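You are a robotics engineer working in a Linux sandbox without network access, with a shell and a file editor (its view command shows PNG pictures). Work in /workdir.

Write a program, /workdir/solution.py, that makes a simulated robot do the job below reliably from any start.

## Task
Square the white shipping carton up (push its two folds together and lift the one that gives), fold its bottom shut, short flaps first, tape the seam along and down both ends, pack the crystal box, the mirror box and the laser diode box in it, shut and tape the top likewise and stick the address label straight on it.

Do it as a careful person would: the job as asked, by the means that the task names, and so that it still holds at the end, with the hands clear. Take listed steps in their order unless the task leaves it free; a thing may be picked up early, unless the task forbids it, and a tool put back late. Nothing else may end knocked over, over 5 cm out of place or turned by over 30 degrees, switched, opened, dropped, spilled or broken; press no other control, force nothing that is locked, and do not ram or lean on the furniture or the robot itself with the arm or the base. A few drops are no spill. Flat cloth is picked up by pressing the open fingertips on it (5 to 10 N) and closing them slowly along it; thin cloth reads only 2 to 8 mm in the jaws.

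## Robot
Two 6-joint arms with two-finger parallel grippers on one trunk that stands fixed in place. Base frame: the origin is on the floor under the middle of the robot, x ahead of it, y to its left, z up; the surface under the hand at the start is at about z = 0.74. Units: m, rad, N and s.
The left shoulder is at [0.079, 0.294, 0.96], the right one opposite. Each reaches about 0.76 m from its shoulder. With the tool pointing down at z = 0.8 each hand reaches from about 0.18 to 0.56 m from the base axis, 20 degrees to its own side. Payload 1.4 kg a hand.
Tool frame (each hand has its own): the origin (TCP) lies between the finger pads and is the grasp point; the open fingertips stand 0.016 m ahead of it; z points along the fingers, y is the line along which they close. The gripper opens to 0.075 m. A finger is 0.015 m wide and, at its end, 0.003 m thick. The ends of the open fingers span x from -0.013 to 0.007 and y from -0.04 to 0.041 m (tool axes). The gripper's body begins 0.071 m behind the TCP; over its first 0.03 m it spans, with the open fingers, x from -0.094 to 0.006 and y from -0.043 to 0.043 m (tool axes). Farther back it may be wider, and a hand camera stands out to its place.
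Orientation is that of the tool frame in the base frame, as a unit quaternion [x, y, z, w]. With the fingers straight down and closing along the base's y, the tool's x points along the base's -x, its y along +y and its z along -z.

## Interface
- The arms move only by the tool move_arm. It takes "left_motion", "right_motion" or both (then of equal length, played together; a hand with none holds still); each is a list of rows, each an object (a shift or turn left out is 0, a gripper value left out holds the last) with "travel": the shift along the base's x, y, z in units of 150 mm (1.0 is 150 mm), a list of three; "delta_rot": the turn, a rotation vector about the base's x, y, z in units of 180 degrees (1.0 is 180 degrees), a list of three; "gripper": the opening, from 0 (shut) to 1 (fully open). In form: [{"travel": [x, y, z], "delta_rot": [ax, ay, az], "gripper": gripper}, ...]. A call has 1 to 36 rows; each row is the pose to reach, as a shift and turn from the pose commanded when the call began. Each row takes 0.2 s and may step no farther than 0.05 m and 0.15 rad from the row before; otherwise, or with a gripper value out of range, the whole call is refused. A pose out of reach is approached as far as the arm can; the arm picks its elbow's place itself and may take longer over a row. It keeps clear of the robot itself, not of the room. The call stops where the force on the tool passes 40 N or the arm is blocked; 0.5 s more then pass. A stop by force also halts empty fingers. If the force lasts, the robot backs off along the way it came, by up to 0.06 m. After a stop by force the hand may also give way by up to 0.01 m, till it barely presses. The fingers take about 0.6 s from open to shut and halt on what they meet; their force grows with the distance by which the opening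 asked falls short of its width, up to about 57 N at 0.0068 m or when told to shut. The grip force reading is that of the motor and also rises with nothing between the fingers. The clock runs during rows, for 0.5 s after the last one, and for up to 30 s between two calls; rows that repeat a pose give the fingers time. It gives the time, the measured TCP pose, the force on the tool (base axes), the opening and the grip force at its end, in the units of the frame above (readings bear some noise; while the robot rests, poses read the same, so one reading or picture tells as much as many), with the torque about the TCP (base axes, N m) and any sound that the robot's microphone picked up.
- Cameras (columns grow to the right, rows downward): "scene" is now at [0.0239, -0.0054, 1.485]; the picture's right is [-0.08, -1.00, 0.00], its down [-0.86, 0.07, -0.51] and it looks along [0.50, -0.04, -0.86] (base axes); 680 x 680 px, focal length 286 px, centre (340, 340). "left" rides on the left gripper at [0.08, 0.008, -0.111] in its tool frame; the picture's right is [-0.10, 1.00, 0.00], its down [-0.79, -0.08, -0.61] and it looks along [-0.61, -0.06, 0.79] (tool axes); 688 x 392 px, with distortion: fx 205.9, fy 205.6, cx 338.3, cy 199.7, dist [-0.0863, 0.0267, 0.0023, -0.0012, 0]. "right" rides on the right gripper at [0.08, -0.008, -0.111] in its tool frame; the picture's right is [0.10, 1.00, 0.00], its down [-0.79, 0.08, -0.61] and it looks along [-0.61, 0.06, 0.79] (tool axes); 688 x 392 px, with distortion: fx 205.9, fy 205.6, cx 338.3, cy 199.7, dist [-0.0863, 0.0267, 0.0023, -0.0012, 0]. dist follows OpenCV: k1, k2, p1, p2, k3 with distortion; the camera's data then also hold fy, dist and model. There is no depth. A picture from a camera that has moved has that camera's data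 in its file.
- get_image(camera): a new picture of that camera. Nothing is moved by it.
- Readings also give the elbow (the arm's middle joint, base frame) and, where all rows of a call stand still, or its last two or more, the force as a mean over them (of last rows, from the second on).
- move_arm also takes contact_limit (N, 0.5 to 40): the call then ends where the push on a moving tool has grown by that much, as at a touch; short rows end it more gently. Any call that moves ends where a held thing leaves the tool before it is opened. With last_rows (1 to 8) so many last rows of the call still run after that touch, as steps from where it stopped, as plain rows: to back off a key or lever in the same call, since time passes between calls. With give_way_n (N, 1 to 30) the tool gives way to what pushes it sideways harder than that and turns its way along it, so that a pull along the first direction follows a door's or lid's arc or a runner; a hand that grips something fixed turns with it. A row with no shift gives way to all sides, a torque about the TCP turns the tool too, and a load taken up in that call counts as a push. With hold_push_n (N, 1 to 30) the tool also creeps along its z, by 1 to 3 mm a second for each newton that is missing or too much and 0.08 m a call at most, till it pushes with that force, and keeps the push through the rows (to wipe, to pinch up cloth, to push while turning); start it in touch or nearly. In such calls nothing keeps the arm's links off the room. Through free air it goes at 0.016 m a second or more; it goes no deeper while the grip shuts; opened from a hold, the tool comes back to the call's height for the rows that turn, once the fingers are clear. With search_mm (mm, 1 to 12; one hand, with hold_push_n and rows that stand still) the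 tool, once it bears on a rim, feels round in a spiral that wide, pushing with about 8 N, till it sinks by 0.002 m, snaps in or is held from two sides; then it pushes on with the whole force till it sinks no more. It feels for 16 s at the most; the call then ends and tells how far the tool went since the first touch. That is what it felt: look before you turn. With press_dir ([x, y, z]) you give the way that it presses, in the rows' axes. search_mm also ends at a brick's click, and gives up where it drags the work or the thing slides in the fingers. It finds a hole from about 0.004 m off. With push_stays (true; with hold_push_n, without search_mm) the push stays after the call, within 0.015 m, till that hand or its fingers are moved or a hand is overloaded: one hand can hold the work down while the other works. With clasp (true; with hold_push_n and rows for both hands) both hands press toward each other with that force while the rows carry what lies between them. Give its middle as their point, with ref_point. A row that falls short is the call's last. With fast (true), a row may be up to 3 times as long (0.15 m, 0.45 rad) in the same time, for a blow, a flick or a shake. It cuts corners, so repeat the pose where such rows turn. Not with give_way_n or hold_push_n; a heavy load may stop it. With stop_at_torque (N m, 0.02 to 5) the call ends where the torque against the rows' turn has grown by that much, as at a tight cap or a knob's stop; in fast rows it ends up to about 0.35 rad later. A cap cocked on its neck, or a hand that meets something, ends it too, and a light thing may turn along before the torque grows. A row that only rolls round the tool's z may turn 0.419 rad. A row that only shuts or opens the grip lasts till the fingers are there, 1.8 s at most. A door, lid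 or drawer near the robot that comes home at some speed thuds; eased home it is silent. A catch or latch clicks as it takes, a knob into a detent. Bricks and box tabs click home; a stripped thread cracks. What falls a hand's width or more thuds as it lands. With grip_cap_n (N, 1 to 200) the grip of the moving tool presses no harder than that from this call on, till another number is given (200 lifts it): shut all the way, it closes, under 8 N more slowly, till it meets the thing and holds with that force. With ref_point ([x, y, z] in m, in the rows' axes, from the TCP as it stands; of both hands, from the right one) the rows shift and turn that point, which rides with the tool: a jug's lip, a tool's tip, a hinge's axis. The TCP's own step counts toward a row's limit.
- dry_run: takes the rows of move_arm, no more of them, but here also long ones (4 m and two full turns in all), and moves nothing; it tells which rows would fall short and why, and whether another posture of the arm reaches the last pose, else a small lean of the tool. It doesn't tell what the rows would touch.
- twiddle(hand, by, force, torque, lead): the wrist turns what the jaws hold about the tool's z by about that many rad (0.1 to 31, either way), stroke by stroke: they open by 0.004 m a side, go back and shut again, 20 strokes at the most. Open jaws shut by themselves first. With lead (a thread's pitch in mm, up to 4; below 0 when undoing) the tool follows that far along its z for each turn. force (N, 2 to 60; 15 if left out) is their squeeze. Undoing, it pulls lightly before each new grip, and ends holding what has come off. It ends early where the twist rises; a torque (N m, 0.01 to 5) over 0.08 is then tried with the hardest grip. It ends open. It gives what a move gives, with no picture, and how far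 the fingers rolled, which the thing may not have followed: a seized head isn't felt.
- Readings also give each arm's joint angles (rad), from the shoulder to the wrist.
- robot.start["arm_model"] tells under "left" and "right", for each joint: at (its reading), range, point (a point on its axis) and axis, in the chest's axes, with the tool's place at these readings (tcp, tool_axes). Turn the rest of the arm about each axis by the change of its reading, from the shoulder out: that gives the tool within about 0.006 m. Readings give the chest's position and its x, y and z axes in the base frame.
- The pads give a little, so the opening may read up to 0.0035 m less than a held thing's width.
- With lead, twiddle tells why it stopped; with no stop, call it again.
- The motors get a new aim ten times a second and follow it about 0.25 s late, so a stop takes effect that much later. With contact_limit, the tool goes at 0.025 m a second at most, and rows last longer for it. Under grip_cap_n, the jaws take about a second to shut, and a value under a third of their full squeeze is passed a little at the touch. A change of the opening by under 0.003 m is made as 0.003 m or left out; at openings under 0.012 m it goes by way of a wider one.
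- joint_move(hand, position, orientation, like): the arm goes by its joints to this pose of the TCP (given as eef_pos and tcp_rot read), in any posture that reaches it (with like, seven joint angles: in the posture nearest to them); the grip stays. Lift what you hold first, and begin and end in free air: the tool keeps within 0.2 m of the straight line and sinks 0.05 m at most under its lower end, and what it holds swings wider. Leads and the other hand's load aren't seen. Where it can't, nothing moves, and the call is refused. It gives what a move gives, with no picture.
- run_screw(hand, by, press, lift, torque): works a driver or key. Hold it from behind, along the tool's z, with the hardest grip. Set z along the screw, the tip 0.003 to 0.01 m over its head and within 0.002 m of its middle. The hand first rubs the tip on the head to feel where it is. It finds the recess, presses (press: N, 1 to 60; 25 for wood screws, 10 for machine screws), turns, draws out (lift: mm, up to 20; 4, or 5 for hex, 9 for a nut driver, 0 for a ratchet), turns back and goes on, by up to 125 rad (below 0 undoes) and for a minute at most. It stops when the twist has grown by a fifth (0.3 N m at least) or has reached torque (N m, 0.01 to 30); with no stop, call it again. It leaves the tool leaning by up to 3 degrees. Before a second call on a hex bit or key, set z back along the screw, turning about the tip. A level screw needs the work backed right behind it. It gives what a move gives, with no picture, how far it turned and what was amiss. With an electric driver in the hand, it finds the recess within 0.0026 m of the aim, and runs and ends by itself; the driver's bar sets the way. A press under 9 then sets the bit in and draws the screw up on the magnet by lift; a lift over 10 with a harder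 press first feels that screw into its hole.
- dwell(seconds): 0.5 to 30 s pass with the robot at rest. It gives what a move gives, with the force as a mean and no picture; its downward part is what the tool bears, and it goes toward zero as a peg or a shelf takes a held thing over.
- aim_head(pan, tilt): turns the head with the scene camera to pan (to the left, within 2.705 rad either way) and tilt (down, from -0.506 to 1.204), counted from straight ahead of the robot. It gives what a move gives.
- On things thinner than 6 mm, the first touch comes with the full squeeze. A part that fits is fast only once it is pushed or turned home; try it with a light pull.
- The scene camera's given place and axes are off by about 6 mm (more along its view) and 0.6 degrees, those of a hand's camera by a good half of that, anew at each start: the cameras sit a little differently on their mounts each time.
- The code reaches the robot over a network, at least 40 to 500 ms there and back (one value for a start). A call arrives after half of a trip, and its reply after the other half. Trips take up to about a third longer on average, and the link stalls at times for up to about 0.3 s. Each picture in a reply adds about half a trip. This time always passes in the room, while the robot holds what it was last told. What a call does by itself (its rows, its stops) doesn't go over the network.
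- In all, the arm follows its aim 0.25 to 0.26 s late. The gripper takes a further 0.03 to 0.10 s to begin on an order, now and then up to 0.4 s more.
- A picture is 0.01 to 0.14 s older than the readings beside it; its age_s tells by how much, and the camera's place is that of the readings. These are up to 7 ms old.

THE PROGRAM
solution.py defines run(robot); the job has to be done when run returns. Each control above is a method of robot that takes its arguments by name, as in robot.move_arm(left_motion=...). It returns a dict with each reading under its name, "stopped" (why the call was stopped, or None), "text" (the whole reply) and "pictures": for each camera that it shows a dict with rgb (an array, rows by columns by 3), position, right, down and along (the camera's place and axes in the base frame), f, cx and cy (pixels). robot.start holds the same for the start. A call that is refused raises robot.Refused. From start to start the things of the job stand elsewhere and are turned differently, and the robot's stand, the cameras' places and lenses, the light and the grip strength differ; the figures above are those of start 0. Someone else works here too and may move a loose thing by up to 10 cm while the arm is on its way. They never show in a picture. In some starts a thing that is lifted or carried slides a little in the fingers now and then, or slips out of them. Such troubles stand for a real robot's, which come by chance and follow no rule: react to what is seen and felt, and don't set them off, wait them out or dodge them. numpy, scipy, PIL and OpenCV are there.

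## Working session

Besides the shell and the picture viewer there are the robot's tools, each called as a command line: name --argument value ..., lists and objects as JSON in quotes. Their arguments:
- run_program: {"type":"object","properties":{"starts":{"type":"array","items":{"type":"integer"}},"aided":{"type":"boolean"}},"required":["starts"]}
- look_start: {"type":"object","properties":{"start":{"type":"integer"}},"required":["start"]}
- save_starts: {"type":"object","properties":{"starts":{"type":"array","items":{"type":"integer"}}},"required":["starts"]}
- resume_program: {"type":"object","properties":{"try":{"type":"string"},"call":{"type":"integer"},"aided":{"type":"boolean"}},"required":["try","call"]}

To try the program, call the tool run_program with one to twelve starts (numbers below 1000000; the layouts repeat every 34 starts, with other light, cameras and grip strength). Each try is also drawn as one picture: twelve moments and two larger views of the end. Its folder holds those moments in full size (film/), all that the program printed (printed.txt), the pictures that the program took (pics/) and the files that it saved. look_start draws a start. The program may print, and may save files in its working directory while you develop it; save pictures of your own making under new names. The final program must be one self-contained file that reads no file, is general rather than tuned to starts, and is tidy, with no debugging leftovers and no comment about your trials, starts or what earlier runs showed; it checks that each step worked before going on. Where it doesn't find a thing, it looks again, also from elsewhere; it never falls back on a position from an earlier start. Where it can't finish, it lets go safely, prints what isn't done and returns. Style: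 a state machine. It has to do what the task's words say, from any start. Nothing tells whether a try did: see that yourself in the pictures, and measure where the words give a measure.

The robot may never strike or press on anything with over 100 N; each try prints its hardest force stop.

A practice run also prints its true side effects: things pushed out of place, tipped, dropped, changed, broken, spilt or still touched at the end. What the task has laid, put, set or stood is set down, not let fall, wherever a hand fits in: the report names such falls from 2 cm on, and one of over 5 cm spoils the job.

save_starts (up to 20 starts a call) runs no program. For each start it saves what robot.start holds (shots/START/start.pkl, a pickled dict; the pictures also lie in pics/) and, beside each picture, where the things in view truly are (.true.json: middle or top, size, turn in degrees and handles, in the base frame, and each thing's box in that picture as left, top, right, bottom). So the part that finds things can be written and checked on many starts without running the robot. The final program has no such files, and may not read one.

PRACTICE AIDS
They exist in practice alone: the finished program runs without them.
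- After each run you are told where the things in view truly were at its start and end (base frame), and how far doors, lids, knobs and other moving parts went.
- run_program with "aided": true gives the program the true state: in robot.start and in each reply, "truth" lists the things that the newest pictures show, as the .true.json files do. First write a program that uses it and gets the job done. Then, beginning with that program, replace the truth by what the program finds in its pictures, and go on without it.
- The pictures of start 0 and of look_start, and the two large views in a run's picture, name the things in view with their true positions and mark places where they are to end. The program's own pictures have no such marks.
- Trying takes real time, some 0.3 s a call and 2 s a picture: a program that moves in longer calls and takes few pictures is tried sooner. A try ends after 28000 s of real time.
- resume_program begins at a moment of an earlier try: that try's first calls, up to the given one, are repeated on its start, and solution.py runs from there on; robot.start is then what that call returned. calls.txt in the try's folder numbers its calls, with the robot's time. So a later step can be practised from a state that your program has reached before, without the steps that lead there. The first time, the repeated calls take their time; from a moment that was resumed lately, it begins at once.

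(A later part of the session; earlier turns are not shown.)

```bash
cd /workdir; cat src/62_setup.py
```

```text
def clasp(middle, hand, roll, off, force):
    """The pads' ends on an end wall, steep enough to grip, as the carton is rolled about its middle."""
    R, s, (slant, spin, corner) = middle.R @ rot(Y, roll), SIDE[hand], {'left': (50, 0, -.008), 'right': (67, 180, .007)}[hand]
    way = at(middle.p + R @ [-.04, s * (LONG + off), .004], R @ rot(Y, -slant) @ ori(-90 * s, 72, spin), .05, [corner, 0, .016])
    return pushing(hand, way, -s * force * R[:, 1])


def stands_at(carton, stand, within):
    return carton.off(stand) < within and abs(carton.yaw - stand.yaw) < within * 300


def in_carton(carton, x, y, z, pitch, slant):
    """The left fingertips in the open carton, with the hand lengthwise in it."""
    return at(carton(x, y, z), carton.R @ rot(Y, -slant) @ ori(-90, pitch))


class Job(Handling):
    """The states of the job. Each looks, acts, checks its work and names the state that comes next."""

    def __init__(self, robot):
        super().__init__(robot)
        self.spot = Frame(.41, -.105, 0)
        self.carton = self.gun = self.gun_home = self.gun_place = self.held = self.label = None
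        self.boxes, self.end, self.strips, self.opening = {}, 'bottom', 0, 90.

    # ------------------------------------------------------------ getting ready

    def survey(self):
        self.robot.aim_head(pan=-.2, tilt=1.1)
        self.home()
        self.eyes.true_scene()
        flat = self.search('flat carton', find_flat, 'right')
        self.gun = self.gun_home = self.search('tape gun', find_gun, 'right')
        self.label = self.search('address label', find_label, 'left')
        self.boxes = {name: self.find_box(name) for name in BOXES}
        things = [(FLAT[0], flat), (GUN[1], self.gun), (FEEDER[0], self.label)]
        things += [(box_parts(name)[0], box) for name, box in self.boxes.items()]
        for hand in HANDS:
            self.eyes.true_hand(hand, LOOKOUTS[hand], [Part(f(part.corners), part.inside, part.outside) for part, f in things])
            self.home(hand)
        if self.search('flat carton', find_flat, 'right').off(flat) > .004:
            raise Failed('the carton was moved while the hands were trued on it')
        return self.make_room

    def find_box(self, name):
        return self.search(name, lambda view: find_box(view, name, self.gun), 'left')

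    def take_box(self, name, pitch, along=0., solids=()):
        """Grips a box across its width, that far behind its middle, with the left hand tipped along it by about pitch."""
        length, width, height = BOXES[name][1]
        box = self.boxes[name] = self.find_box(name)
        ways = [(box.R @ rot(Z, angle), *lean) for lean in sorted(np.ndindex(5, 5), key=lambda k: np.hypot(k[0] - 2, 1.5 * (k[1] - 2)))
                for angle in range(0, 360, 90 if length == width else 180)]
        grasps = [at(box(0, 0, height - BOX_DEPTH) - along * R[:, 0], R @ rot(X, 9 * (side - 2)) @ ori(0, pitch + 9 * (ahead - 2)))
                  for R, side, ahead in ways]
        solids = [*solids, (self.label, FEEDER_SHAPE)] + [(f, box_parts(n)[0].corners) for n, f in self.boxes.items() if n != name]
        grasp = self.choose('left', [[g, raised(g, .06)] for g in grasps], solids)[0]
        return self.take('left', name, box_parts(name), box, grasp, width, BOX_SQUEEZE)

    def make_room(self):
        """Sets aside, one by one, the boxes that stand where the carton will be worked on."""
        name = next((n for n, box in self.boxes.items() if self.spot.local(box.p)[1] < .22), None)
        if name is None:
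            return self.turn_gun
        free = free_table(self.eyes.look(), [self.boxes[name](box_parts(name)[0].corners)])
        places = self.spot(np.array([[x, y, 0] for x in np.arange(-.21, .12, .01) for y in np.arange(.245, .48, .01)]))
        reach = np.linalg.norm((places - shoulder('left'))[:, :2], axis=1)
        score = np.minimum(free(places), .075) - .05 * abs(reach - .33) - np.maximum(abs(reach - .33) - .1, 0)
        place, width = places[score.argmax()], BOXES[name][1][1]
        if free(place)[0] < .04:
            raise Failed(f'there is no free place for the {name}')
        box, grasp = self.take_box(name, 8)
        target = Frame(*place[:2], box.yaw + heading(place - shoulder('left')) - heading(grasp[1][:, 1]) + 90)
        down, lift = moved(grasp, box, target), .055 if clearance(
            [(box.p + t * (place - box.p) + .07 * Z, grasp[1]) for t in np.linspace(0, 1, 6)], [(self.label, FEEDER_SHAPE)]) > .03 else .095
        self.arms.move(.025, left=[raised(grasp, lift)])
        self.arms.move(.025, by_joints=True, left=[raised(down, lift)])
        self.arms.move(.012, hold=1, left=[raised(down, -.002)])
        self.let_go('left', width)
        self.home('left')
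        self.boxes[name] = self.find_box(name)
        return self.make_room

    def take_gun(self, backward):
        """Grips the gun's handle with the hand camera toward its tail, or toward its head for taping."""
        gun = self.gun = self.search('tape gun', find_gun, 'right')
        grasps = [(gun(HANDLE_GRASP), ori(gun.yaw + 180 * backward, pitch)) for pitch in ((-20,) if backward else (15, 8, 0, 24))]
        grasp = self.arms.easiest('right', [[g, raised(g, .08)] for g in grasps])[0]
        self.gun, grasp = self.take('right', 'tape gun', GUN, gun, grasp, HANDLE_WIDTH, 200)
        R = grasp[1].T @ self.gun.R
        self.held = -R @ HANDLE_GRASP, R
        return grasp

    def lay_gun(self, grasp, target):
        """Carries the gun, just gripped where it lay, to a place on the table."""
        arms, down = self.arms, moved(grasp, self.gun, target)
        arms.move(.015, right=[self.bearing_gun(raised(grasp, .045))])
        arms.move(.02, .09, by_joints=True, right=[self.bearing_gun(raised(down, .045))])
        self.check_hold('right', 'tape gun', HANDLE_WIDTH)
        arms.move(.008, hold=1, right=[down])
        self.let_go('right', HANDLE_WIDTH)
        self.home('right')
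        self.gun = self.search('tape gun', find_gun, 'right')

    def turn_gun(self):
        """Lays the gun clear of the carton, turned so that the hand can take it the way it is held for taping."""
        free = free_table(self.eyes.look(), [self.gun(GUN_SHAPE), self.search('flat carton', find_flat, 'right')(FLAT[0].corners)])
        places = [Frame(*self.spot(x, y)[:2], self.spot.yaw + angle) for angle in (-110, -120, -100, -130)
                  for y in (-.36, -.35, -.37, -.34, -.33, -.32) for x in (-.01, .01, -.03, .03, .05, -.05)]
        place = self.gun_place = max(places, key=lambda f: min(free(f(.13, .029))[0] / .065, free(f.p)[0] / .03, 1.))
        self.lay_gun(self.take_gun(False), place)
        if self.gun.off(place) > .04 or abs(wrap(self.gun.yaw - place.yaw)) > 15:
            raise Failed('the tape gun does not lie where it was put')
        return self.slide_flat

    def slide_flat(self):
        """Slides the flat carton under two fingertips to the spot, square to it."""
        arms, flat = self.arms, self.search('flat carton', find_flat, 'right')
        target = Frame(*self.spot(.005, .008 - FLAT_SHIFT)[:2], self.spot.yaw)
        angle = wrap(target.yaw - flat.yaw)
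        if flat.off(target) < .018 and abs(angle) < 6:
            return self.square_up
        angle = 0 if abs(angle) > 35 and flat.off(target) > .04 else np.clip(angle, -55, 55)
        paths, across = {}, rot(Z, self.spot.yaw + 22 - angle / 2) @ Y
        across *= min(.15, (FLAT_HALF / (abs(across @ flat.R)[:2] + 1e-6)).min() - .025)
        for hand, s in SIDE.items():
            tips = [flat.p + t * (target.p - flat.p) + rot(Z, t * angle) @ across * s + (.009 - .003 * s) * Z for t in np.linspace(0, 1, 6)]
            paths[hand] = arms.easiest(hand, [[raised(at(tips[0], R), .08, 0.)] + [at(tip, R) for tip in tips]
                                              for R in (ori(-35 * s, pitch) for pitch in (10, 17, 25, 35, 45))])
        arms.move(by_joints=True, **{h: path[:1] for h, path in paths.items()})
        arms.move(.025, **{h: [raised(path[1], .015)] for h, path in paths.items()})
        arms.move(.008, **{h: [pushing(h, path[1], -4 * Z)] for h, path in paths.items()})
        arms.track(9., 2, .01, **{h: [(p + arms.pose(h)[0] - path[1][0], R) for p, R, _ in path[1:]] for h, path in paths.items()})
        arms.shift(.02, left=[.02 * Z, .08 * Z], right=[.02 * Z, .08 * Z])
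        self.home()
        return self.slide_flat

    # ------------------------------------------------------------ setting the carton up

    def find_tube(self):
        return self.search('opened carton', lambda view: find_tube(view, self.spot, self.end == 'top'), 'right')

    def find_carton(self, flaps):
        """The standing carton's frame at the height of its upper hinges."""
        loose = flaps.endswith('up') and self.end == 'bottom'
        self.carton, self.opening = self.search('carton', lambda view: find_carton(view, self.carton, RIM[self.end], flaps, loose), 'right')
        return self.carton.raised(RIM[self.end])

    def stand(self, stage):
        return Frame(*self.spot(*STANDS[stage])[:2], self.spot.yaw)

    def carton_at(self, stage, flaps, within=.025):
        """Finds the standing carton, and brings it onto its stand with square corners if it is not so."""
        stand = self.stand(stage)
        for attempt in range(4):
            rim = self.find_carton(flaps)
            if stands_at(rim, stand, within * (1 + attempt / 2)) and 84 - attempt < self.opening < 96 + attempt:
                return rim
            (self.shove_carton if flaps == 'shut' else self.draw_carton)(rim, stand.raised(RIM[self.end]))
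            self.home()
            self.carton = stand
        raise Failed('the carton does not come to its stand')

    def draw_carton(self, rim, target):
        """Pinches both long flaps and draws the carton along by them; a loose one is drawn past square, since it springs back."""
        apart, opening = np.clip(.03 + .0015 * (rim.yaw - target.yaw), .03, .085), 93 if self.end == 'bottom' else 90

        def pinches(frame, opening, x, z, pitch, grip):
            return {h: [(frame(x - s * WIDE * sin(opening), s * (WIDE * cos(opening) + apart), z), frame.R @ ori(0, pitch, 90 * s) @ rot(Y, -25), grip)]
                    for h, s in SIDE.items()}

        arms = self.arms
        arms.move(by_joints=True, **pinches(rim, self.opening, -.008, .12, 18, .06))
        arms.move(.015, **pinches(rim, self.opening, -.005, .06, 11, .06))
        arms.move(hold=1, **pinches(rim, self.opening, -.005, .06, 11, .02))
        arms.move(hold=4, squeeze=20, **pinches(rim, self.opening, -.005, .06, 11, 0.))
        arms.move(.006, .04, hold=2, **pinches(target, opening, -.002, .06, 11, 0.))
        arms.move(hold=3, squeeze=200, **pinches(target, opening, -.002, .06, 11, .05))
        arms.move(.02, **pinches(target, opening, -.008, .12, 18, .05))

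    def shove_carton(self, rim, target):
        """Slides the shut carton along between both hands."""
        def clasps(frame, *steps):
            return {h: [clasp(frame.raised(z), h, *step) for z, *step in steps] for h in HANDS}

        self.arms.move(by_joints=True, **clasps(rim, (.03, 20, .03, 0)))
        self.arms.move(.015, **clasps(rim, (-.03, 0, .018, 0), (-.03, 0, .005, 0)))
        for frame in (rim, target):
            self.arms.move(.006, .04, hold=1, **clasps(frame, (-.03, 0, 0, 7)))
        self.arms.move(.012, **clasps(target, (-.03, 0, .018, 0), (.03, 20, .03, 0)))

    def square_up(self):
        """Pushes the folds together and lifts the right one, which gives; then swings one finger over the tube's top."""
        arms = self.arms
        flat = self.search('flat carton', find_flat, 'right')
        tube = Frame(*flat(0, FLAT_SHIFT + .012)[:2], flat.yaw)

        def stop(z, force=0.):
            way = at(tube(-.033, LONG - .004, z), tube.R @ rot(X, -38) @ ori(0, 32), 0.)
            return pushing('left', way, tube.R @ [0, -force, -1])

        def lift(opening, inward, above, x=-.035, tilt=0, swing=-90):
            R = tube.R @ rot(Z, swing) @ rot(X, tilt) @ ori(0, np.interp(opening, (20, 60), (12, 0)))
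            return at(on_fold(tube, opening, x, inward, above), R, OPEN, [.007, -OPEN / 2, .016])

        arms.move(by_joints=True, left=[stop(.1)], right=[lift(0, -.032, .12)])
        arms.move(.018, left=[stop(.015)], right=[lift(0, -.03, .015)])
        arms.move(.006, hold=1, left=[stop(-.004)], right=[lift(0, -.03, -.003)])
        floor = arms.pose('left')[0][2] - stop(0)[0][2]
        arms.move(.005, left=[stop(floor)], right=[lift(0, .018, -.002)])
        for force, opening in ((6, 12), (17.5, 12), (7, 18)):
            arms.move(.01, hold=1, left=[stop(floor, force)], right=[pushing('right', lift(opening, 0, -.003), force * tube.R[:, 1])])
        arms.move(.008, left=[stop(floor, 2)], right=[lift(35, .018, -.009)])
        if (arms.goal['right'][0] - arms.pose('right')[0]) @ tube.R[:, 1] > .03:
            arms.move(.01, left=[stop(floor)], right=[lift(0, .01, 0), lift(0, -.02, 0)])
            raise Failed('the fold did not give')
        arms.move(.01, left=[stop(floor, 1)], right=[lift(a, .015, -.002 - a * .0002) for a in (50, 70, 85)])
        arms.move(.015, .1, right=[lift(85, .015, -.016, -.015, 27)] + [lift(87, .015, -.016, -.015, 27, a) for a in (-60, -30, 0)])
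        self.press_top(tube, 88, .07)
        arms.shift(.02, left=[[0, .015, .035], [-.02, .1, .15]])
        self.overfold(tube, .07)
        return self.check_square

    def press_top(self, tube, opening, inward):
        self.arms.move(.005, hold=1, right=[pushing('right', on_top(tube, opening, inward), tube.R @ [0, 2, -8], LEFT_TIP)])

    def overfold(self, tube, inward):
        """Drags the tube's top past square, since it springs back."""
        arms = self.arms
        arms.move(.008, hold=5, right=[pushing('right', on_top(tube, a, inward), tube.R @ [0, 3, -8], LEFT_TIP) for a in (100, 110, 120, 130, 136)])
        arms.rest(8)
        arms.move(.01, right=[raised(on_top(tube, a, inward), z) for a, z in ((130, .004), (120, .008), (110, .012), (102, .03))])
        arms.shift(right=[tube.R @ [-.03, -.1, .04]])
        self.home()

    def check_square(self):
        if is_flat(self.eyes.look(), self.spot):
            return self.slide_flat
        tube, opening = self.find_tube()
        if opening > 88:
            return self.stand_up
        self.arms.move(by_joints=True, right=[raised(on_top(tube, opening, .05), .06, OPEN)])
        self.arms.move(.015, right=[raised(on_top(tube, opening, .05), .005)])
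        self.press_top(tube, opening, .05)
        self.overfold(tube, .05)
        return self.check_square

    def stand_up(self):
        """Pinches the upper long flap on the near side and draws the lying carton up onto its far end."""
        arms, (tube, opening) = self.arms, self.find_tube()
        rim, place = RIM[self.end], self.stand('bottom' if self.end == 'bottom' else 'packing')
        hinge, pivot = tube(-WALL, -.15 * cos(opening), 2 * WIDE - .002), Frame(*tube(tube.local(place.p) * X)[:2], tube.yaw)
        lifts = [(pivot, -.06, max(.055, .2 - rim), 40), (pivot, -.02, .115, 15), (pivot, .045, .088, 14), (place, .066, .06, 12), (place, .066, .12, 22)]

        def path(lean):
            hold = lambda yaw, pitch: ori(yaw, pitch, -90) @ rot(Y, lean)
            return [(hinge + tube.R @ shift, hold(tube.yaw, 60), .06) for shift in ([-.11, -.06, .11], [-.105, 0, .03], [-.06, 0, .005], [-.045, 0, .026])] + [
                (frame(x, 0, rim + z), hold(frame.yaw, pitch)) for frame, x, z, pitch in lifts]

        ways = arms.easiest('right', [path(lean) for lean in (-20, -30, -10)])
        arms.move(by_joints=True, right=ways[:1])
        arms.move(.02, right=ways[1:3])
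        arms.move(.008, hold=3, squeeze=200, right=[(*ways[3][:2], 0.)])
        arms.move(.015, .06, right=ways[4:6])
        arms.move(.01, .06, right=ways[6:7])
        arms.move(.006, .06, right=ways[7:8])
        arms.fingers('right', .04)
        arms.move(.02, right=ways[8:])
        self.home('right')
        self.carton = place
        return self.check_standing

    def check_standing(self):
        view = self.eyes.look()
        if self.end == 'bottom' and is_flat(view, self.spot):
            return self.slide_flat
        if find_tube(view, self.spot, self.end == 'top'):
            return self.check_square if self.end == 'bottom' else self.stand_up
        return self.fold_short_flaps if self.end == 'bottom' else self.pack

    def bend(self, **paths):
        self.arms.move(.008, hold=2, **paths)
        if self.arms.miss(*paths) > .03:
            raise Failed('a flap does not go down')

    def fold_short_flaps(self):
        """Bends each short flap past level, since it springs back, while the other hand props the carton."""
        arms, rim = self.arms, self.carton_at(self.end, 'up')
        strokes = ((6, 1.8), (14, 3.8), (28, 4.4), (45, 4.4), (62, 4.4), (80, 4.4), (97, 4.4))
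        for hand, other in OTHER.items():
            arms.move(by_joints=True, **{hand: [poke(rim, hand, 0, .05)], other: [prop(rim, other, .05)]})
            arms.move(.015, **{hand: [poke(rim, hand, 0, .004)], other: [prop(rim, other, .002)]})
            for angle, force in strokes:
                arms.move(.006, .06, hold=2 * (angle == 97), **{hand: [poke(rim, hand, angle, 0, force)],
                                             other: [prop(rim, other, 0, force * max(cos(angle + 6), 0))]})
            if arms.miss(hand) > .015 or arms.push(hand, TIP)[2] > -1.8:
                raise Failed('a short flap does not go down')
            arms.move(.015, **{hand: [raised(poke(rim, hand, 85), .01), raised(poke(rim, hand, 55), .045), poke(rim, hand, 20, .06)],
                               other: [prop(rim, other, .002), prop(rim, other, .01), prop(rim, other, .05)]})
        self.home()
        return self.fold_long_flaps

    def fold_long_flaps(self):
        """The right hand holds the short flaps down while the far long one is bent in, and that one while the near one is."""
        arms, rim = self.arms, self.carton_at(self.end, 'long ones up', .03)

        def keel(y, z):
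            return at(rim(-.03, y, z), rim.R @ ori(96, 47, 180), 0., [-.0535, 0, -.0275])

        def pinch(side, angle, grip=0., y=.088, off=0.):
            return over(rim, 'left', on_flap(side * X, angle, .056, off) + y * Y, 65 if side > 0 else 86, grip, side * angle)

        def take(side):
            arms.move(left=[pinch(side, 0, .05, .15)])
            arms.track(left=[pinch(side, 0, .05, .12), pinch(side, 0, .05)], again=1)
            arms.fingers('left', 0., 20)
            arms.track(left=[pinch(side, a) for a in (12, 24, 36, 48)])

        def tip(hand, angle, off=0.):
            return on_long_flap(rim, hand, angle, .035 * SIDE[hand], off)

        via = [(rim(-.02, -.14, .12), rim.R @ ori(70, 40), 0.), (rim(-.03, -.09, .125), rim.R @ ori(80, 47, 90))]
        arms.move(by_joints=True, left=[over(rim, 'left', (0, .11, .09), 35)], right=via[:1])
        arms.move(right=[via[1], keel(-.05, .1)])
        arms.track(left=[over(rim, 'left', (0, .07, z), 35) for z in (.04, .01, -.01)],
                   right=[keel(-.03, z) for z in (.08, .06, .04, .02)])
        arms.track(right=[keel(-.02, .005), keel(0, .003), keel(0, -.003)])
        arms.move(left=[over(rim, 'left', (0, .1, .05), 35), over(rim, 'left', (0, .15, .06), 50)])
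        take(1)
        arms.move(.008, left=[pushing('left', pinch(1, 54), -2.5 * Z)])
        arms.shift(.02, right=[rim.R @ [-.005, -.025, .045], rim.R @ [.005, -.06, .105]])
        arms.move(right=via[::-1] + [tip('right', 55, .04)])
        self.bend(left=[pushing('left', pinch(1, a), -3 * Z) for a in (66, 76)])
        arms.move(.01, right=[tip('right', 76, .008), pushing('right', tip('right', 76), -4.5 * Z)])
        arms.move(hold=3, left=[pinch(1, 74, .028, off=.007)])
        arms.move(.012, left=[pinch(1, 74, .028, .14, .008)])
        self.bend(right=[pushing('right', tip('right', a), -force * Z) for a, force in ((84, 6), (90, 9))])
        arms.move(left=[pinch(1, 35, .05, .16)])
        take(-1)
        arms.track(left=[pinch(-1, a) for a in (60, 72, 72, 56, 40)])
        arms.fingers('left', .04)
        arms.move(.015, left=[pinch(-1, 38, .04, .14)])
        arms.move(left=[over(rim, 'left', (-.05, .14, .08), 55), tip('left', 30, .015)])
        self.bend(left=[pushing('left', tip('left', a), rim.R @ flap_force(-X, a) * min(a / 40 - .8, 1)) for a in (45, 60, 75, 93)])
        arms.move(.02, **{h: [tip(h, 72), tip(h, 42, .015), over(rim, h, (-.02 * s, .13 * s, .085), 45, lean=15)] for h, s in SIDE.items()})
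        self.home()
        return self.tape
```

```bash
cd /workdir; cat src/64_tape.py src/69_machine.py
```

```text
    # ------------------------------------------------------------ taping

    def hold_down(self, rim, z=.004, grip=.04, lean=0., force=(0, 0, -9)):
        """The left fingertips on both sides of the seam."""
        return pushing('left', over(rim, 'left', (0, HOLD_Y, z), 48, grip, lean), rim.R @ force)

    def brace(self, rim, off=0., force=(0, 0, 0)):
        """The left hand astride the carton's left edge: one fingertip on the top, the other behind the end wall."""
        middle = np.array([0, LONG - .03 * cos(36) + off, .004 - .03 * sin(36) + off])
        return pushing('left', at(rim(middle), rim.R @ ori(-90, 36, -90), .06, [-.003, 0, .016]), rim.R @ force)

    def take_brace(self, rim):
        self.arms.move(by_joints=True, left=[self.brace(rim, .045)])
        self.arms.move(.012, left=[self.brace(rim, .005), self.brace(rim, 0, (0, -1, -8))])

    def shut_flaps(self, rim):
        """Presses both long flaps down; then the left hand spreads its fingers over the seam and holds them alone."""
        arms = self.arms

        def tip(hand, angle, off=0.):
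            return on_long_flap(rim, hand, angle, HOLD_Y - .065 * (hand == 'right'), off)

        arms.move(by_joints=True, **{h: [raised(tip(h, 25, .015), .04, 0.)] for h in HANDS})
        arms.move(.02, **{h: [tip(h, 25, .015)] for h in HANDS})
        self.bend(**{h: [pushing(h, tip(h, a), rim.R @ flap_force(-s * X, a) * share)
                         for a, share in ((35, .2), (50, .5), (65, .8), (80, 1), (90, 1.4))] for h, s in SIDE.items()})
        arms.move(.01, hold=2, left=[self.hold_down(rim, .007, lean=10, force=(0, 0, -6)), self.hold_down(rim)])
        arms.shift(.02, right=[rim.R @ [0, -.01, .03], rim.R @ [0, -.14, .08]])
        self.home('right')

    def roller(self, rim, point, lean, force=(0, 0, 0)):
        """The waypoint that has the gun's roller at a point of the carton, its handle leaning back along the seam."""
        p, R = self.held
        R_tool = rim.R @ rot(X, lean) @ np.column_stack([-Z, -Y, -X]) @ R.T
        way = at(rim(point), R_tool, None, p + R @ ROLLER)
        return pushing('right', self.bearing_gun(way), rim.R @ force, p + R @ ROLLER)

    def bearing_gun(self, way):
        return pushing('right', way, GUN_WEIGHT * Z, self.held[0] + self.held[1] @ GUN_MIDDLE)

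    def sight_gun(self):
        tool = self.arms.pose('right')
        self.held = refit_held(self.eyes.look(), GUN, tool, self.held) or refit_held(self.eyes.look('right'), GUN, tool, self.held)
        log('    held', self.held and (np.round(self.held[0] * 1e3), np.round(np.degrees(rotvec(self.held[1] @ np.diag([1, -1, -1]) @ rot(Y, 20))), 1)))
        if self.held is None:
            raise Failed('the tape gun is not in the hand')

    def roll(self, rim, inward, points, lean):
        """Feels for a face with the roller, presses it on, and rolls it through the points, steering out what it misses them by.

        Gives the waypoint at which the roller is off the face again.
        """
        arms, shift, depth = self.arms, np.zeros(3), -.012
        steps = [(points[0], force) for force in (0, 0, 1.5, 2, 3.5, ROLLING_FORCE)] + [(point, ROLLING_FORCE) for point in points[1:]]
        for point, force in steps:
            point = np.array(point) + depth * inward
            against = {'left': [self.brace(rim, 0, (0, -1 - force, -8))]} if inward[1] else {}
            arms.move(.008, .05, right=[self.roller(rim, point + shift, lean, force * inward)], **against)
            miss = rim.local(arms.point('right', self.held[0] + self.held[1] @ ROLLER)) - point
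            if force:
                depth += miss @ inward
                miss -= miss @ inward * inward
            shift = np.clip(shift - (.6 if force else 1) * miss, -.03, .03)
            log('    roll', np.round(point * 1e3), force, np.round(miss * 1e3), np.round(depth * 1e3), np.round(shift * 1e3), arms.heard)
            if np.linalg.norm(miss) > .035 or depth > .03:
                raise Failed('the roller has left its track')
        return self.roller(rim, point + shift - .02 * inward, lean)

    def tape(self):
        """Lays a strip from past the seam's middle to its right end and down that wall, and draws it off."""
        arms, rim = self.arms, self.find_carton('shut' if self.strips else 'loose')
        if self.strips:
            self.take_brace(rim)
        else:
            self.shut_flaps(rim)
        grasp = self.take_gun(True)
        place = moved(grasp, self.gun, self.gun_place)
        via = [self.bearing_gun(way) for way in (raised(place, .03), raised(place, .15), (self.spot(.05, -.345, .3), ori(self.spot.yaw + 40, 34)))]
        rim = self.find_carton('shut')
        arms.move(.015, right=[self.bearing_gun(raised(grasp, .03))])
        self.way_back['right'] = via[::-1] + [place]
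        arms.move(.03, .11, hold=1, right=via[1:] + [self.roller(rim, (0, -.16, .05), 18), self.roller(rim, (0, -.04, .05), 10)])
        self.sight_gun()
        wall, top = -LONG - ROLLER_RADIUS, .004 + ROLLER_RADIUS
        off = self.roll(rim, -Z, [(0, y, top) for y in (.016, 0, -.017, -.034, -.051, -.068, -.085, -.099)], 8)
        if not self.strips:
            arms.shift(.02, left=[.02 * Z, rim.R @ [0, .04, .06]])
            self.take_brace(rim)
        arms.move(.012, .05, right=[off, self.roller(rim, (0, wall - .012, top + .01), 14), self.roller(rim, (0, wall - .014, -.01), 18)])
        self.sight_gun()
        off = self.roll(rim, Y, [(0, wall, z) for z in (-.012, -.026, -.04, -.054, -.062)], 18)
        arms.move(.012, .05, right=[off], left=[self.brace(rim, 0, (0, 0, -10))])
        arms.move(.02, .08, right=[self.roller(rim, (0, -.2, .04), 18)])
        self.put_back('right')
        arms.move(.02, left=[self.brace(rim, .005), self.brace(rim, .045)])
        self.home()
        return self.check_tape

    def check_tape(self):
        """Looks for the strip on the seam's right half and on the end wall below it."""
        rim = self.find_carton('loose')
        seam = self.eyes.look().share('tape', rim(spread(.008, (-.1, -.005), .004)))
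        self.arms.move(by_joints=True, hold=1, right=[(rim(-.01, -.2, .03), rim.R @ ori(75, 30), OPEN)])
        wall = self.eyes.look('right').share('tape', rim(spread(.008, (-LONG, -LONG), (-.035, -.008))))
        self.home('right')
        log('    taped', seam, wall)
        if min(seam, wall) < .75:
            return self.tape
        self.strips += 1
        return self.turn_carton if self.strips == 1 else self.tip_over if self.end == 'bottom' else self.return_gun

    def turn_carton(self):
        """Turns the carton end for end, in two strokes, with a hand at each of two opposite corners."""
        arms, rim = self.arms, self.find_carton('shut')
        done = rim.yaw - self.spot.yaw
        if done > 172:
            self.carton = Frame(*rim.p[:2], rim.yaw - 180)
            return self.tape
        outward, end = (X, 110) if done < 70 else (-Y, 180)
        stages = [Frame(*(rim.p + t * (self.stand(self.end).p - rim.p))[:2], rim.yaw + t * (end - done), rim.p[2]) for t in np.linspace(0, 1, 12)]
        arms.move(by_joints=True, **{h: [raised(peg(rim, h, s * outward, .016), .08, 0.)] for h, s in SIDE.items()})
        arms.move(.02, **{h: [peg(rim, h, s * outward, .016)] for h, s in SIDE.items()})
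        arms.move(.012, .08, hold=1, **{h: [peg(stage, h, s * outward, -.002) for stage in stages] for h, s in SIDE.items()})
        arms.move(.015, **{h: [peg(stages[-1], h, s * outward, .014), raised(peg(stages[-1], h, s * outward, .014), .08)] for h, s in SIDE.items()})
        self.home()
        self.carton = Frame(*stages[-1].pose)
        return self.turn_carton

    def tip_over(self):
        """Lifts the carton between both hands and lays it on its far wall, with the open end toward the robot."""
        arms, start = self.arms, self.carton_at('bottom', 'shut', .035)
        end = Frame(*self.spot(.005, STANDS['packing'][1] - .005)[:2], self.spot.yaw)

        def carried(*steps):
            return {h: [clasp(Frame(*(start.pose + roll / 90 * (end.pose - start.pose)), TABLE + height), h, roll, off, force)
                        for roll, height, off, force in steps] for h in HANDS}

        arms.move(by_joints=True, **carried((20, .19, .03, 0)))
        arms.move(.015, **carried((0, .126, .018, 0), (0, .126, .005, 0)))
        arms.move(.006, hold=1, **carried((0, .126, 0, 7)))
        arms.move(.012, .06, **carried((0, .138, 0, 7), (15, .154, 0, 7), (30, .16, 0, 7), (45, .156, 0, 7), (60, .143, 0, 7)))
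        if arms.miss(*HANDS) > .018:
            raise Failed('the carton has slipped from between the hands')
        arms.move(.012, .06, **carried((75, .12, 0, 7), (90, .088, 0, 7)))
        arms.move(.005, hold=1, **carried((90, .077, 0, 7)))
        arms.move(.012, **carried((90, .079, .01, 0), (80, .11, .025, 0), (55, .2, .035, 0)))
        self.home()
        return self.check_tipped

    def check_tipped(self):
        if find_tube(self.eyes.look(), self.spot, True) is None:
            return self.tip_over
        self.end, self.strips = 'top', 0
        return self.stand_up

    # ------------------------------------------------------------ packing

    def pack(self):
        """Sets the next box down on the carton's floor."""
        name = next(n for n in PACKING if n in self.boxes)
        arms, (along, halfway, (x, y, pitch, slant)), (_, width, height) = self.arms, PACKING[name], BOXES[name][1]
        self.carton_at('packing', 'up', .012)
        _, grasp = self.take_box(name, pitch, along, [(self.carton, standing_parts(RIM['top'], 'up')[0].corners)])
        arms.move(.025, left=[raised(grasp, .06)])
        self.find_carton('up')
        over_it, way_in = in_carton(self.carton, 0, .02, .25, 27, 15), in_carton(self.carton, *halfway[:2], .1, *halfway[2:])
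        down = in_carton(self.carton, x, y, FLOOR + height - BOX_DEPTH + width / 2 * sin(slant), pitch, slant)
        beside = in_carton(self.carton, -.04, .22, .245, 27, 15)
        self.way_back['left'].insert(0, beside)
        arms.move(.03, by_joints=True, left=[beside, over_it])
        self.check_hold('left', name, width)
        self.way_back['left'][:0] = [way_in, over_it]
        arms.move(.012, .06, left=[way_in])
        arms.track(3., 0, .008, .05, left=[way_in, raised(down, .04), raised(down, .012)])
        arms.move(.005, hold=1, left=[pushing('left', down, -1.5 * Z)])
        if arms.pose('left')[0][2] - down[0][2] > .045:
            raise Failed(f'the {name} does not go down into the carton')
        self.way_back['left'], arms.carrying = None, False
        arms.move(.005, hold=3, squeeze=200, left=[(down[0] + (arms.pose('left')[0] - down[0]) * Z, down[1], width + .01)])
        arms.move(.012, .06, left=[raised(down, .045), way_in, over_it])
        return self.check_packing

    def check_packing(self):
        """Looks into the carton; the boxes that don't show there are still to be packed."""
        if self.arms.point('left', TIP)[1] > self.carton.p[1] + LONG:
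            self.find_carton('up')
        self.arms.move(.03, by_joints=True, hold=1, left=[in_carton(self.carton, -.01, .06, .245, 30, 15), in_carton(self.carton, -.01, -.03, .225, 36, 15)])
        views = [self.eyes.look('left')]
        self.arms.move(.03, by_joints=True, left=[in_carton(self.carton, -.04, .2, .24, 27, 15)])
        self.home('left')
        views.append(self.eyes.look())
        self.boxes = {name: box for name, box in self.boxes.items() if not any(shows_inside(v, self.carton, name) for v in views)}
        return self.pack if self.boxes else self.fold_short_flaps

    # ------------------------------------------------------------ finishing

    def return_gun(self):
        self.gun = self.search('tape gun', find_gun, 'right')
        if self.gun.off(self.gun_home) < .02 and abs(wrap(self.gun.yaw - self.gun_home.yaw)) < 7:
            return self.stick_label
        self.lay_gun(self.take_gun(False), self.gun_home)
        return self.return_gun

    def take_label(self):
        """Pinches the label's free end and draws it off the feeder."""
        arms, label = self.arms, self.search('address label', find_label, 'left')
        stations = ((-.1, .09), (-.084, .012), (-.05, .003), (-.07, .015), (-.1, .033), (-.1, .15))
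        path = arms.easiest('left', [[(label(x, 0, LABEL_HEIGHT + z), ori(label.yaw, pitch, -90)) for x, z in stations] for pitch in (68, 60, 52)])
        arms.move(by_joints=True, left=[(*path[0], .04)])
        arms.move(.02, left=path[1:2])
        arms.track(4., 1, .01, left=path[1:3])
        arms.fingers('left', 0., 20)
        arms.move(.008, left=path[3:5])
        arms.move(.025, left=path[5:])
        if self.eyes.look('left').share('white', label(spread((-.015, .045), .028, LABEL_HEIGHT))) > .5:
            raise Failed('the label is still on the feeder')

    def stick_label(self):
        """Lays the label's hanging end on the top; the right hand holds it there while the left lets go, and pats it down."""
        arms = self.arms
        self.find_carton('shut')
        self.take_label()
        place = self.label_place(self.find_carton('shut'))

        def holding(y, z, grip=None):
            return at(place(0, y, z), place.R @ ori(-90, 62, -90), grip)

        def patting(y, z, grip=None, force=0.):
            return pushing('right', over(place, 'right', (0, y, z), 45, grip), -force * Z)

        arms.move(.025, .09, by_joints=True, left=[holding(.012, .11)], right=[patting(-.13, .06, .04)])
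        arms.move(.008, hold=1, left=[holding(y, z) for y, z in ((.012, .06), (.02, .045), (.026, .03), (.03, .015))])
        arms.move(.02, right=[patting(-.045, .03)])
        arms.move(.008, hold=1, right=[patting(-.045, .004), patting(-.04, 0, force=7)])
        arms.move(.005, hold=2, squeeze=200, left=[holding(.03, .017, .014)])
        arms.move(.006, left=[holding(.065, .02), holding(.09, .04)])
        self.home('left')
        arms.move(.012, right=[patting(-.04, .015)])
        for grip, places in ((.02, np.linspace(-.04, .048, 7)), (.052, np.linspace(.048, -.05, 8))):
            arms.move(.008, right=[way for y in places for way in (patting(y, .012, grip), patting(y, .002), patting(y, 0, force=7),
                                                                  patting(y, 0, force=7), patting(y, .002), patting(y, .012))])
        arms.move(right=[patting(-.13, .07)])
        self.home('right')
        return self.check_label

    @staticmethod
    def label_place(rim):
        return Frame(*rim(LABEL_SHIFT, 0)[:2], rim.yaw, rim.p[2] + .004)

    def check_label(self):
        """The label shows where it covers the tape, and its edge there tells whether it is straight."""
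        place, view = self.label_place(self.find_carton('shut')), self.eyes.look()
        if view.share('tape', place(spread((-.028, -.012), .035, 0))) > .4:
            return self.stick_label
        edge = [Part(block(*LABEL_HALF[::-1], (0,)), 'white', 'tape')]
        askew = fit([(view, edge, lambda v: Frame(*v, place.p[2]))], place.pose, [.015, .015, 8])[0][2] - place.yaw
        log('    askew', askew)
        if abs(askew) > 7:
            print(f'Not done: the label is askew by {abs(askew):.0f} degrees.')
        return None
    # ------------------------------------------------------------ the machine

    def recover(self):
        """Eases off, puts back what is still held and withdraws, so that a state can begin anew."""
        for hand in reversed(HANDS):
            for step in (self.ease_off, self.put_back, self.home):
                try:
                    step(hand)
                except (Failed, self.robot.Refused) as trouble:
                    print(f'{step.__name__}: {trouble}')

    def run(self):
        checks = {self.square_up: self.check_square, self.stand_up: self.check_standing, self.tape: self.check_tape,
                  self.tip_over: self.check_tipped, self.pack: self.check_packing, self.stick_label: self.check_label}
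        state, entries, failures = self.survey, {}, {}
        while state:
            key = state.__name__, self.end, self.strips, len(self.boxes)
            entries[key] = entries.get(key, 0) + 1
            if entries[key] > MOST_ENTRIES or failures.get(key, 0) > MOST_FAILURES:
                return print(f'Not done: {key[0]} ({self.end}) and all that follows it.')
            try:
                state = state()
            except (Failed, self.robot.Refused) as trouble:
                print(f'{key[0]}: {trouble}')
                failures[key] = failures.get(key, 0) + 1
                self.recover()
                state = checks.get(state, state)
        print('The job is at its end.')


def run(robot):
    Job(robot).run()
```

```bash
cd /workdir; cat dev/build.py dev/harness.py; ls runs 2>/dev/null | tail -20; ls
```

```text
"""build.py [final] [stop=state,end,strips] [keep] [resume=RUN:state[:nth]]"""
import sys,glob,re,pickle,base64,py_compile
src=''.join(open(f).read() for f in sorted(glob.glob('/workdir/src/*.py'))); A=dict((a.split('=')+[''])[:2] for a in sys.argv[1:])
if 'final' not in A:
    states=sorted(set(re.findall(r'(?:return|else|state =) self\.(\w+)(?![\w(\[.])',src))&set(re.findall(r'def (\w+)\(self\):',src))|{'survey'}); res=None
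    stop=(A['stop'].split(',')+['bottom',0][len(A['stop'].split(','))-1:]) if 'stop' in A else None
    if stop: stop[2]=int(stop[2])
    if 'resume' in A:
        r=A['resume'].split(':'); d=glob.glob(f'/workdir/runs/{r[0]}')[0]; M=[m for m in pickle.load(open(d+'/memo.pkl','rb')) if m['state']==r[1]]; m=M[int(r[2]) if len(r)>2 else 0]; m['state']=A.get('as',m['state'])
        res=base64.b64encode(pickle.dumps(m)).decode(); print('resume',r[0],'call',m['call'])
    src+=f'\nSTATES={states}\nSTOP={stop}\nKEEP={"keep" in A}\nRESUME={res!r}\n'+open('/workdir/dev/harness.py').read()
open('/workdir/solution.py','w').write(src); py_compile.compile('/workdir/solution.py',doraise=True)


# ======== development harness (not in the final program)
import pickle as _pk, base64 as _b64, traceback as _tb, sys as _sys
_LOG = open('log.txt', 'w'); _MEM = []; _T = {}; _J = [None]; _N = [0]
def log(*a): print(*a, file=_LOG, flush=True)
def _trs():
    T = {k.replace('white shipping ', ''): v for k, v in _T.items()}; o = ''
    if 'carton' in T: t = T['carton']; o += f"C{t['centre']} y{t['yaw']:.0f} t{t['tilt']}"
    A = {k.split()[1][:2] + k.split()[2][0]: t['now'] for k, t in T.items() if 'now' in t}
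    if 'carton right wall' in T and 'carton' in T and abs(T['carton right wall']['centre'][2] - t['centre'][2]) > .001: o += f" rz{T['carton right wall']['centre'][2]}"
    if 'baw' in A: o += f" w{180 - A['baw']:.0f}"
    if 'address label' in T and 'label' in _who(): t = T['address label']; return f"L{t['centre']} y{t['yaw']} t{t.get('tilt')} " + o[:22]
    for k in sorted(A, key=lambda k: k[::-1]):
        if k[2] != 'w' and abs(A[k]) > 2.5 and not (_J[0].end == 'top' and k[2] == 'b' and abs(A[k] - 90) < 2): o += f' {k}={A[k]:.0f}'
    return o
def _trc():
    t = _T.get('white shipping carton')
    if not t: return ''
    c = np.array(t['centre']); yaw = t['yaw'] + 90
    if t['tilt'] > 45: c = c + rot(Z, yaw) @ [.0765, 0, 0]
    return f"T({c[0]:.3f},{c[1]:.3f},{yaw:.1f})"
def _ff(f): return 'None' if f is None else f'({f.p[0]:.3f},{f.p[1]:.3f},{f.yaw:.1f})'
class _Rob:
    def __init__(s, r): s.r = r; s.start = r.start; s.Refused = r.Refused; s.t = r.start['time_s']
    def __getattr__(s, k):
        f = getattr(s.r, k)
        def g(**kw):
            o = f(**kw); _N[0] += 1; s.t = o.get('time_s', s.t)
            if o.get('truth'): _T.update({t['name']: t for t in o['truth']})
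            if k == 'get_image' and KEEP: _PICS.append(dict(t=s.t, cam=kw['camera'], pic=o['pictures'][kw['camera']], truth=dict(_T), who=_who(), read={k: v for k, v in _J[0].arms.last.items() if k.startswith(('left_', 'right_'))}))
            return o
        return g
_PICS = []
def _who():
    f = _sys._getframe(2); L = []
    while f:
        if isinstance(f.f_locals.get('self'), Handling) and f.f_code.co_name not in ('run', 'w'): L.append(f'{f.f_code.co_name}:{f.f_lineno}')
        f = f.f_back
    return '<'.join(L[:2])
_mv = Arms.move
def _move(s, *a, **k):
    try: _mv(s, *a, **k)
    finally:
        o = f'  {_N[0]} [{s.robot.t:.0f}] {_who()}'
        for h in HANDS:
            if h in k:
                p, R = s.pose(h); g = s.goal[h]
                o += f" {h[0]} e{np.round((p - g[0]) * 1e3).astype(int).tolist()} a{np.degrees(np.linalg.norm(rotvec(R @ g[1].T))):.0f} F{np.round(s.push(h)).astype(int).tolist()} g{s.gap(h) * 1e3:.0f} m{np.degrees(s.margin(h, [g])):.0f}"
                lag = (s.aim[h][0] - s.reading(h)[0]) * 1e3
                if np.linalg.norm(lag) > 46: o += f' LAG{np.linalg.norm(lag):.0f}'
        if s.carrying:
            for n, t in _T.items():
                for h in HANDS:
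                    if _J[0].way_back[h] and ('gun' in n) == (h == 'right') and 'carton' not in n and 'label' not in n:
                        p, R = s.pose(h); c = R.T @ (np.array(t['centre']) - p)
                        if np.linalg.norm(c) < (.15 if h == 'right' else .04): o += f" H{np.round(c * 1e3).astype(int).tolist()} gf{s.last[h + '_grip_force']:.0f}"
        log(o.replace(', ', ','), s.heard, s.last['stopped'] or '', '|', _trs())
Arms.move = _move
def _spy(name):
    f = globals()[name]
    def w(*a, **k):
        o = f(*a, **k); log('  ?', name, *[x for x in a if isinstance(x, (str, int, float))], _ff(o) if o is None or isinstance(o, Frame) else (_ff(o[0]), np.round(o[1], 1).tolist()), _trc()); return o
    globals()[name] = w
for _n in [n for n in list(globals()) if n.startswith('find_') or n == 'refine']: _spy(_n)
def _wrap_state(name):
    f = getattr(Job, name)
    def w(self):
        _MEM.append(dict(call=_N[0], state=name, job={k: (('F', *v.pose) if isinstance(v, Frame) else {n: ('F', *b.pose) for n, b in v.items()} if k == 'boxes' else v) for k, v in vars(self).items() if k not in ('robot', 'arms', 'eyes', 'survey')},
                         arms={k: v for k, v in vars(self.arms).items() if k not in ('robot', 'last')}, eyes={k: v for k, v in vars(self.eyes).items() if k not in ('robot', 'arms')}))
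        _MEM[-1] = _pk.loads(_pk.dumps(_MEM[-1])); _pk.dump(_MEM, open('memo.pkl', 'wb'))
        log(f'== {name} {self.end} call {_N[0]} t {self.robot.t:.0f} |', _trs())
        if STOP and name == STOP[0] and self.end == STOP[1] and self.strips >= STOP[2] and len(_MEM) > 1: return None
        try: return f(self)
        except Exception as e: log('!!', name, repr(e)); raise
    w.__name__ = name; setattr(Job, name, w)
for _n in STATES: _wrap_state(_n)
def run(robot):
    j = _J[0] = Job(_Rob(robot))
    if RESUME:
        m = _pk.loads(_b64.b64decode(RESUME)); _N[0] = m['call']; un = lambda v: Frame(*v[1:]) if isinstance(v, tuple) and isinstance(v[0], str) else {n: un(b) for n, b in v.items()} if isinstance(v, dict) else v
        vars(j).update({k: un(v) for k, v in m['job'].items()}); vars(j.arms).update(m['arms']); vars(j.eyes).update(m['eyes']); j.survey = getattr(j, m['state'])
    try: j.run()
    except Exception: log(_tb.format_exc()); print(_tb.format_exc()[-600:])
    log('END', _trs(), {h: np.round(np.r_[np.degrees(e[:6]), e[6:] * 1e3], 1).tolist() for h, e in j.arms.error.items()})
    if KEEP: _pk.dump(_PICS, open('pics.pkl', 'wb'))
094_start4
094_start7
094_start9
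095_start9
096_start21
096_start31
096_start7
096_start9
097_start21
098_start21
099_start9
100_start9
101_start9
102_start35
102_start37
102_start39
102_start40
102_start49
102_start58
103_start49
__pycache__
dev
pics
runs
shots
solution.py
src
start0
tab.py
```

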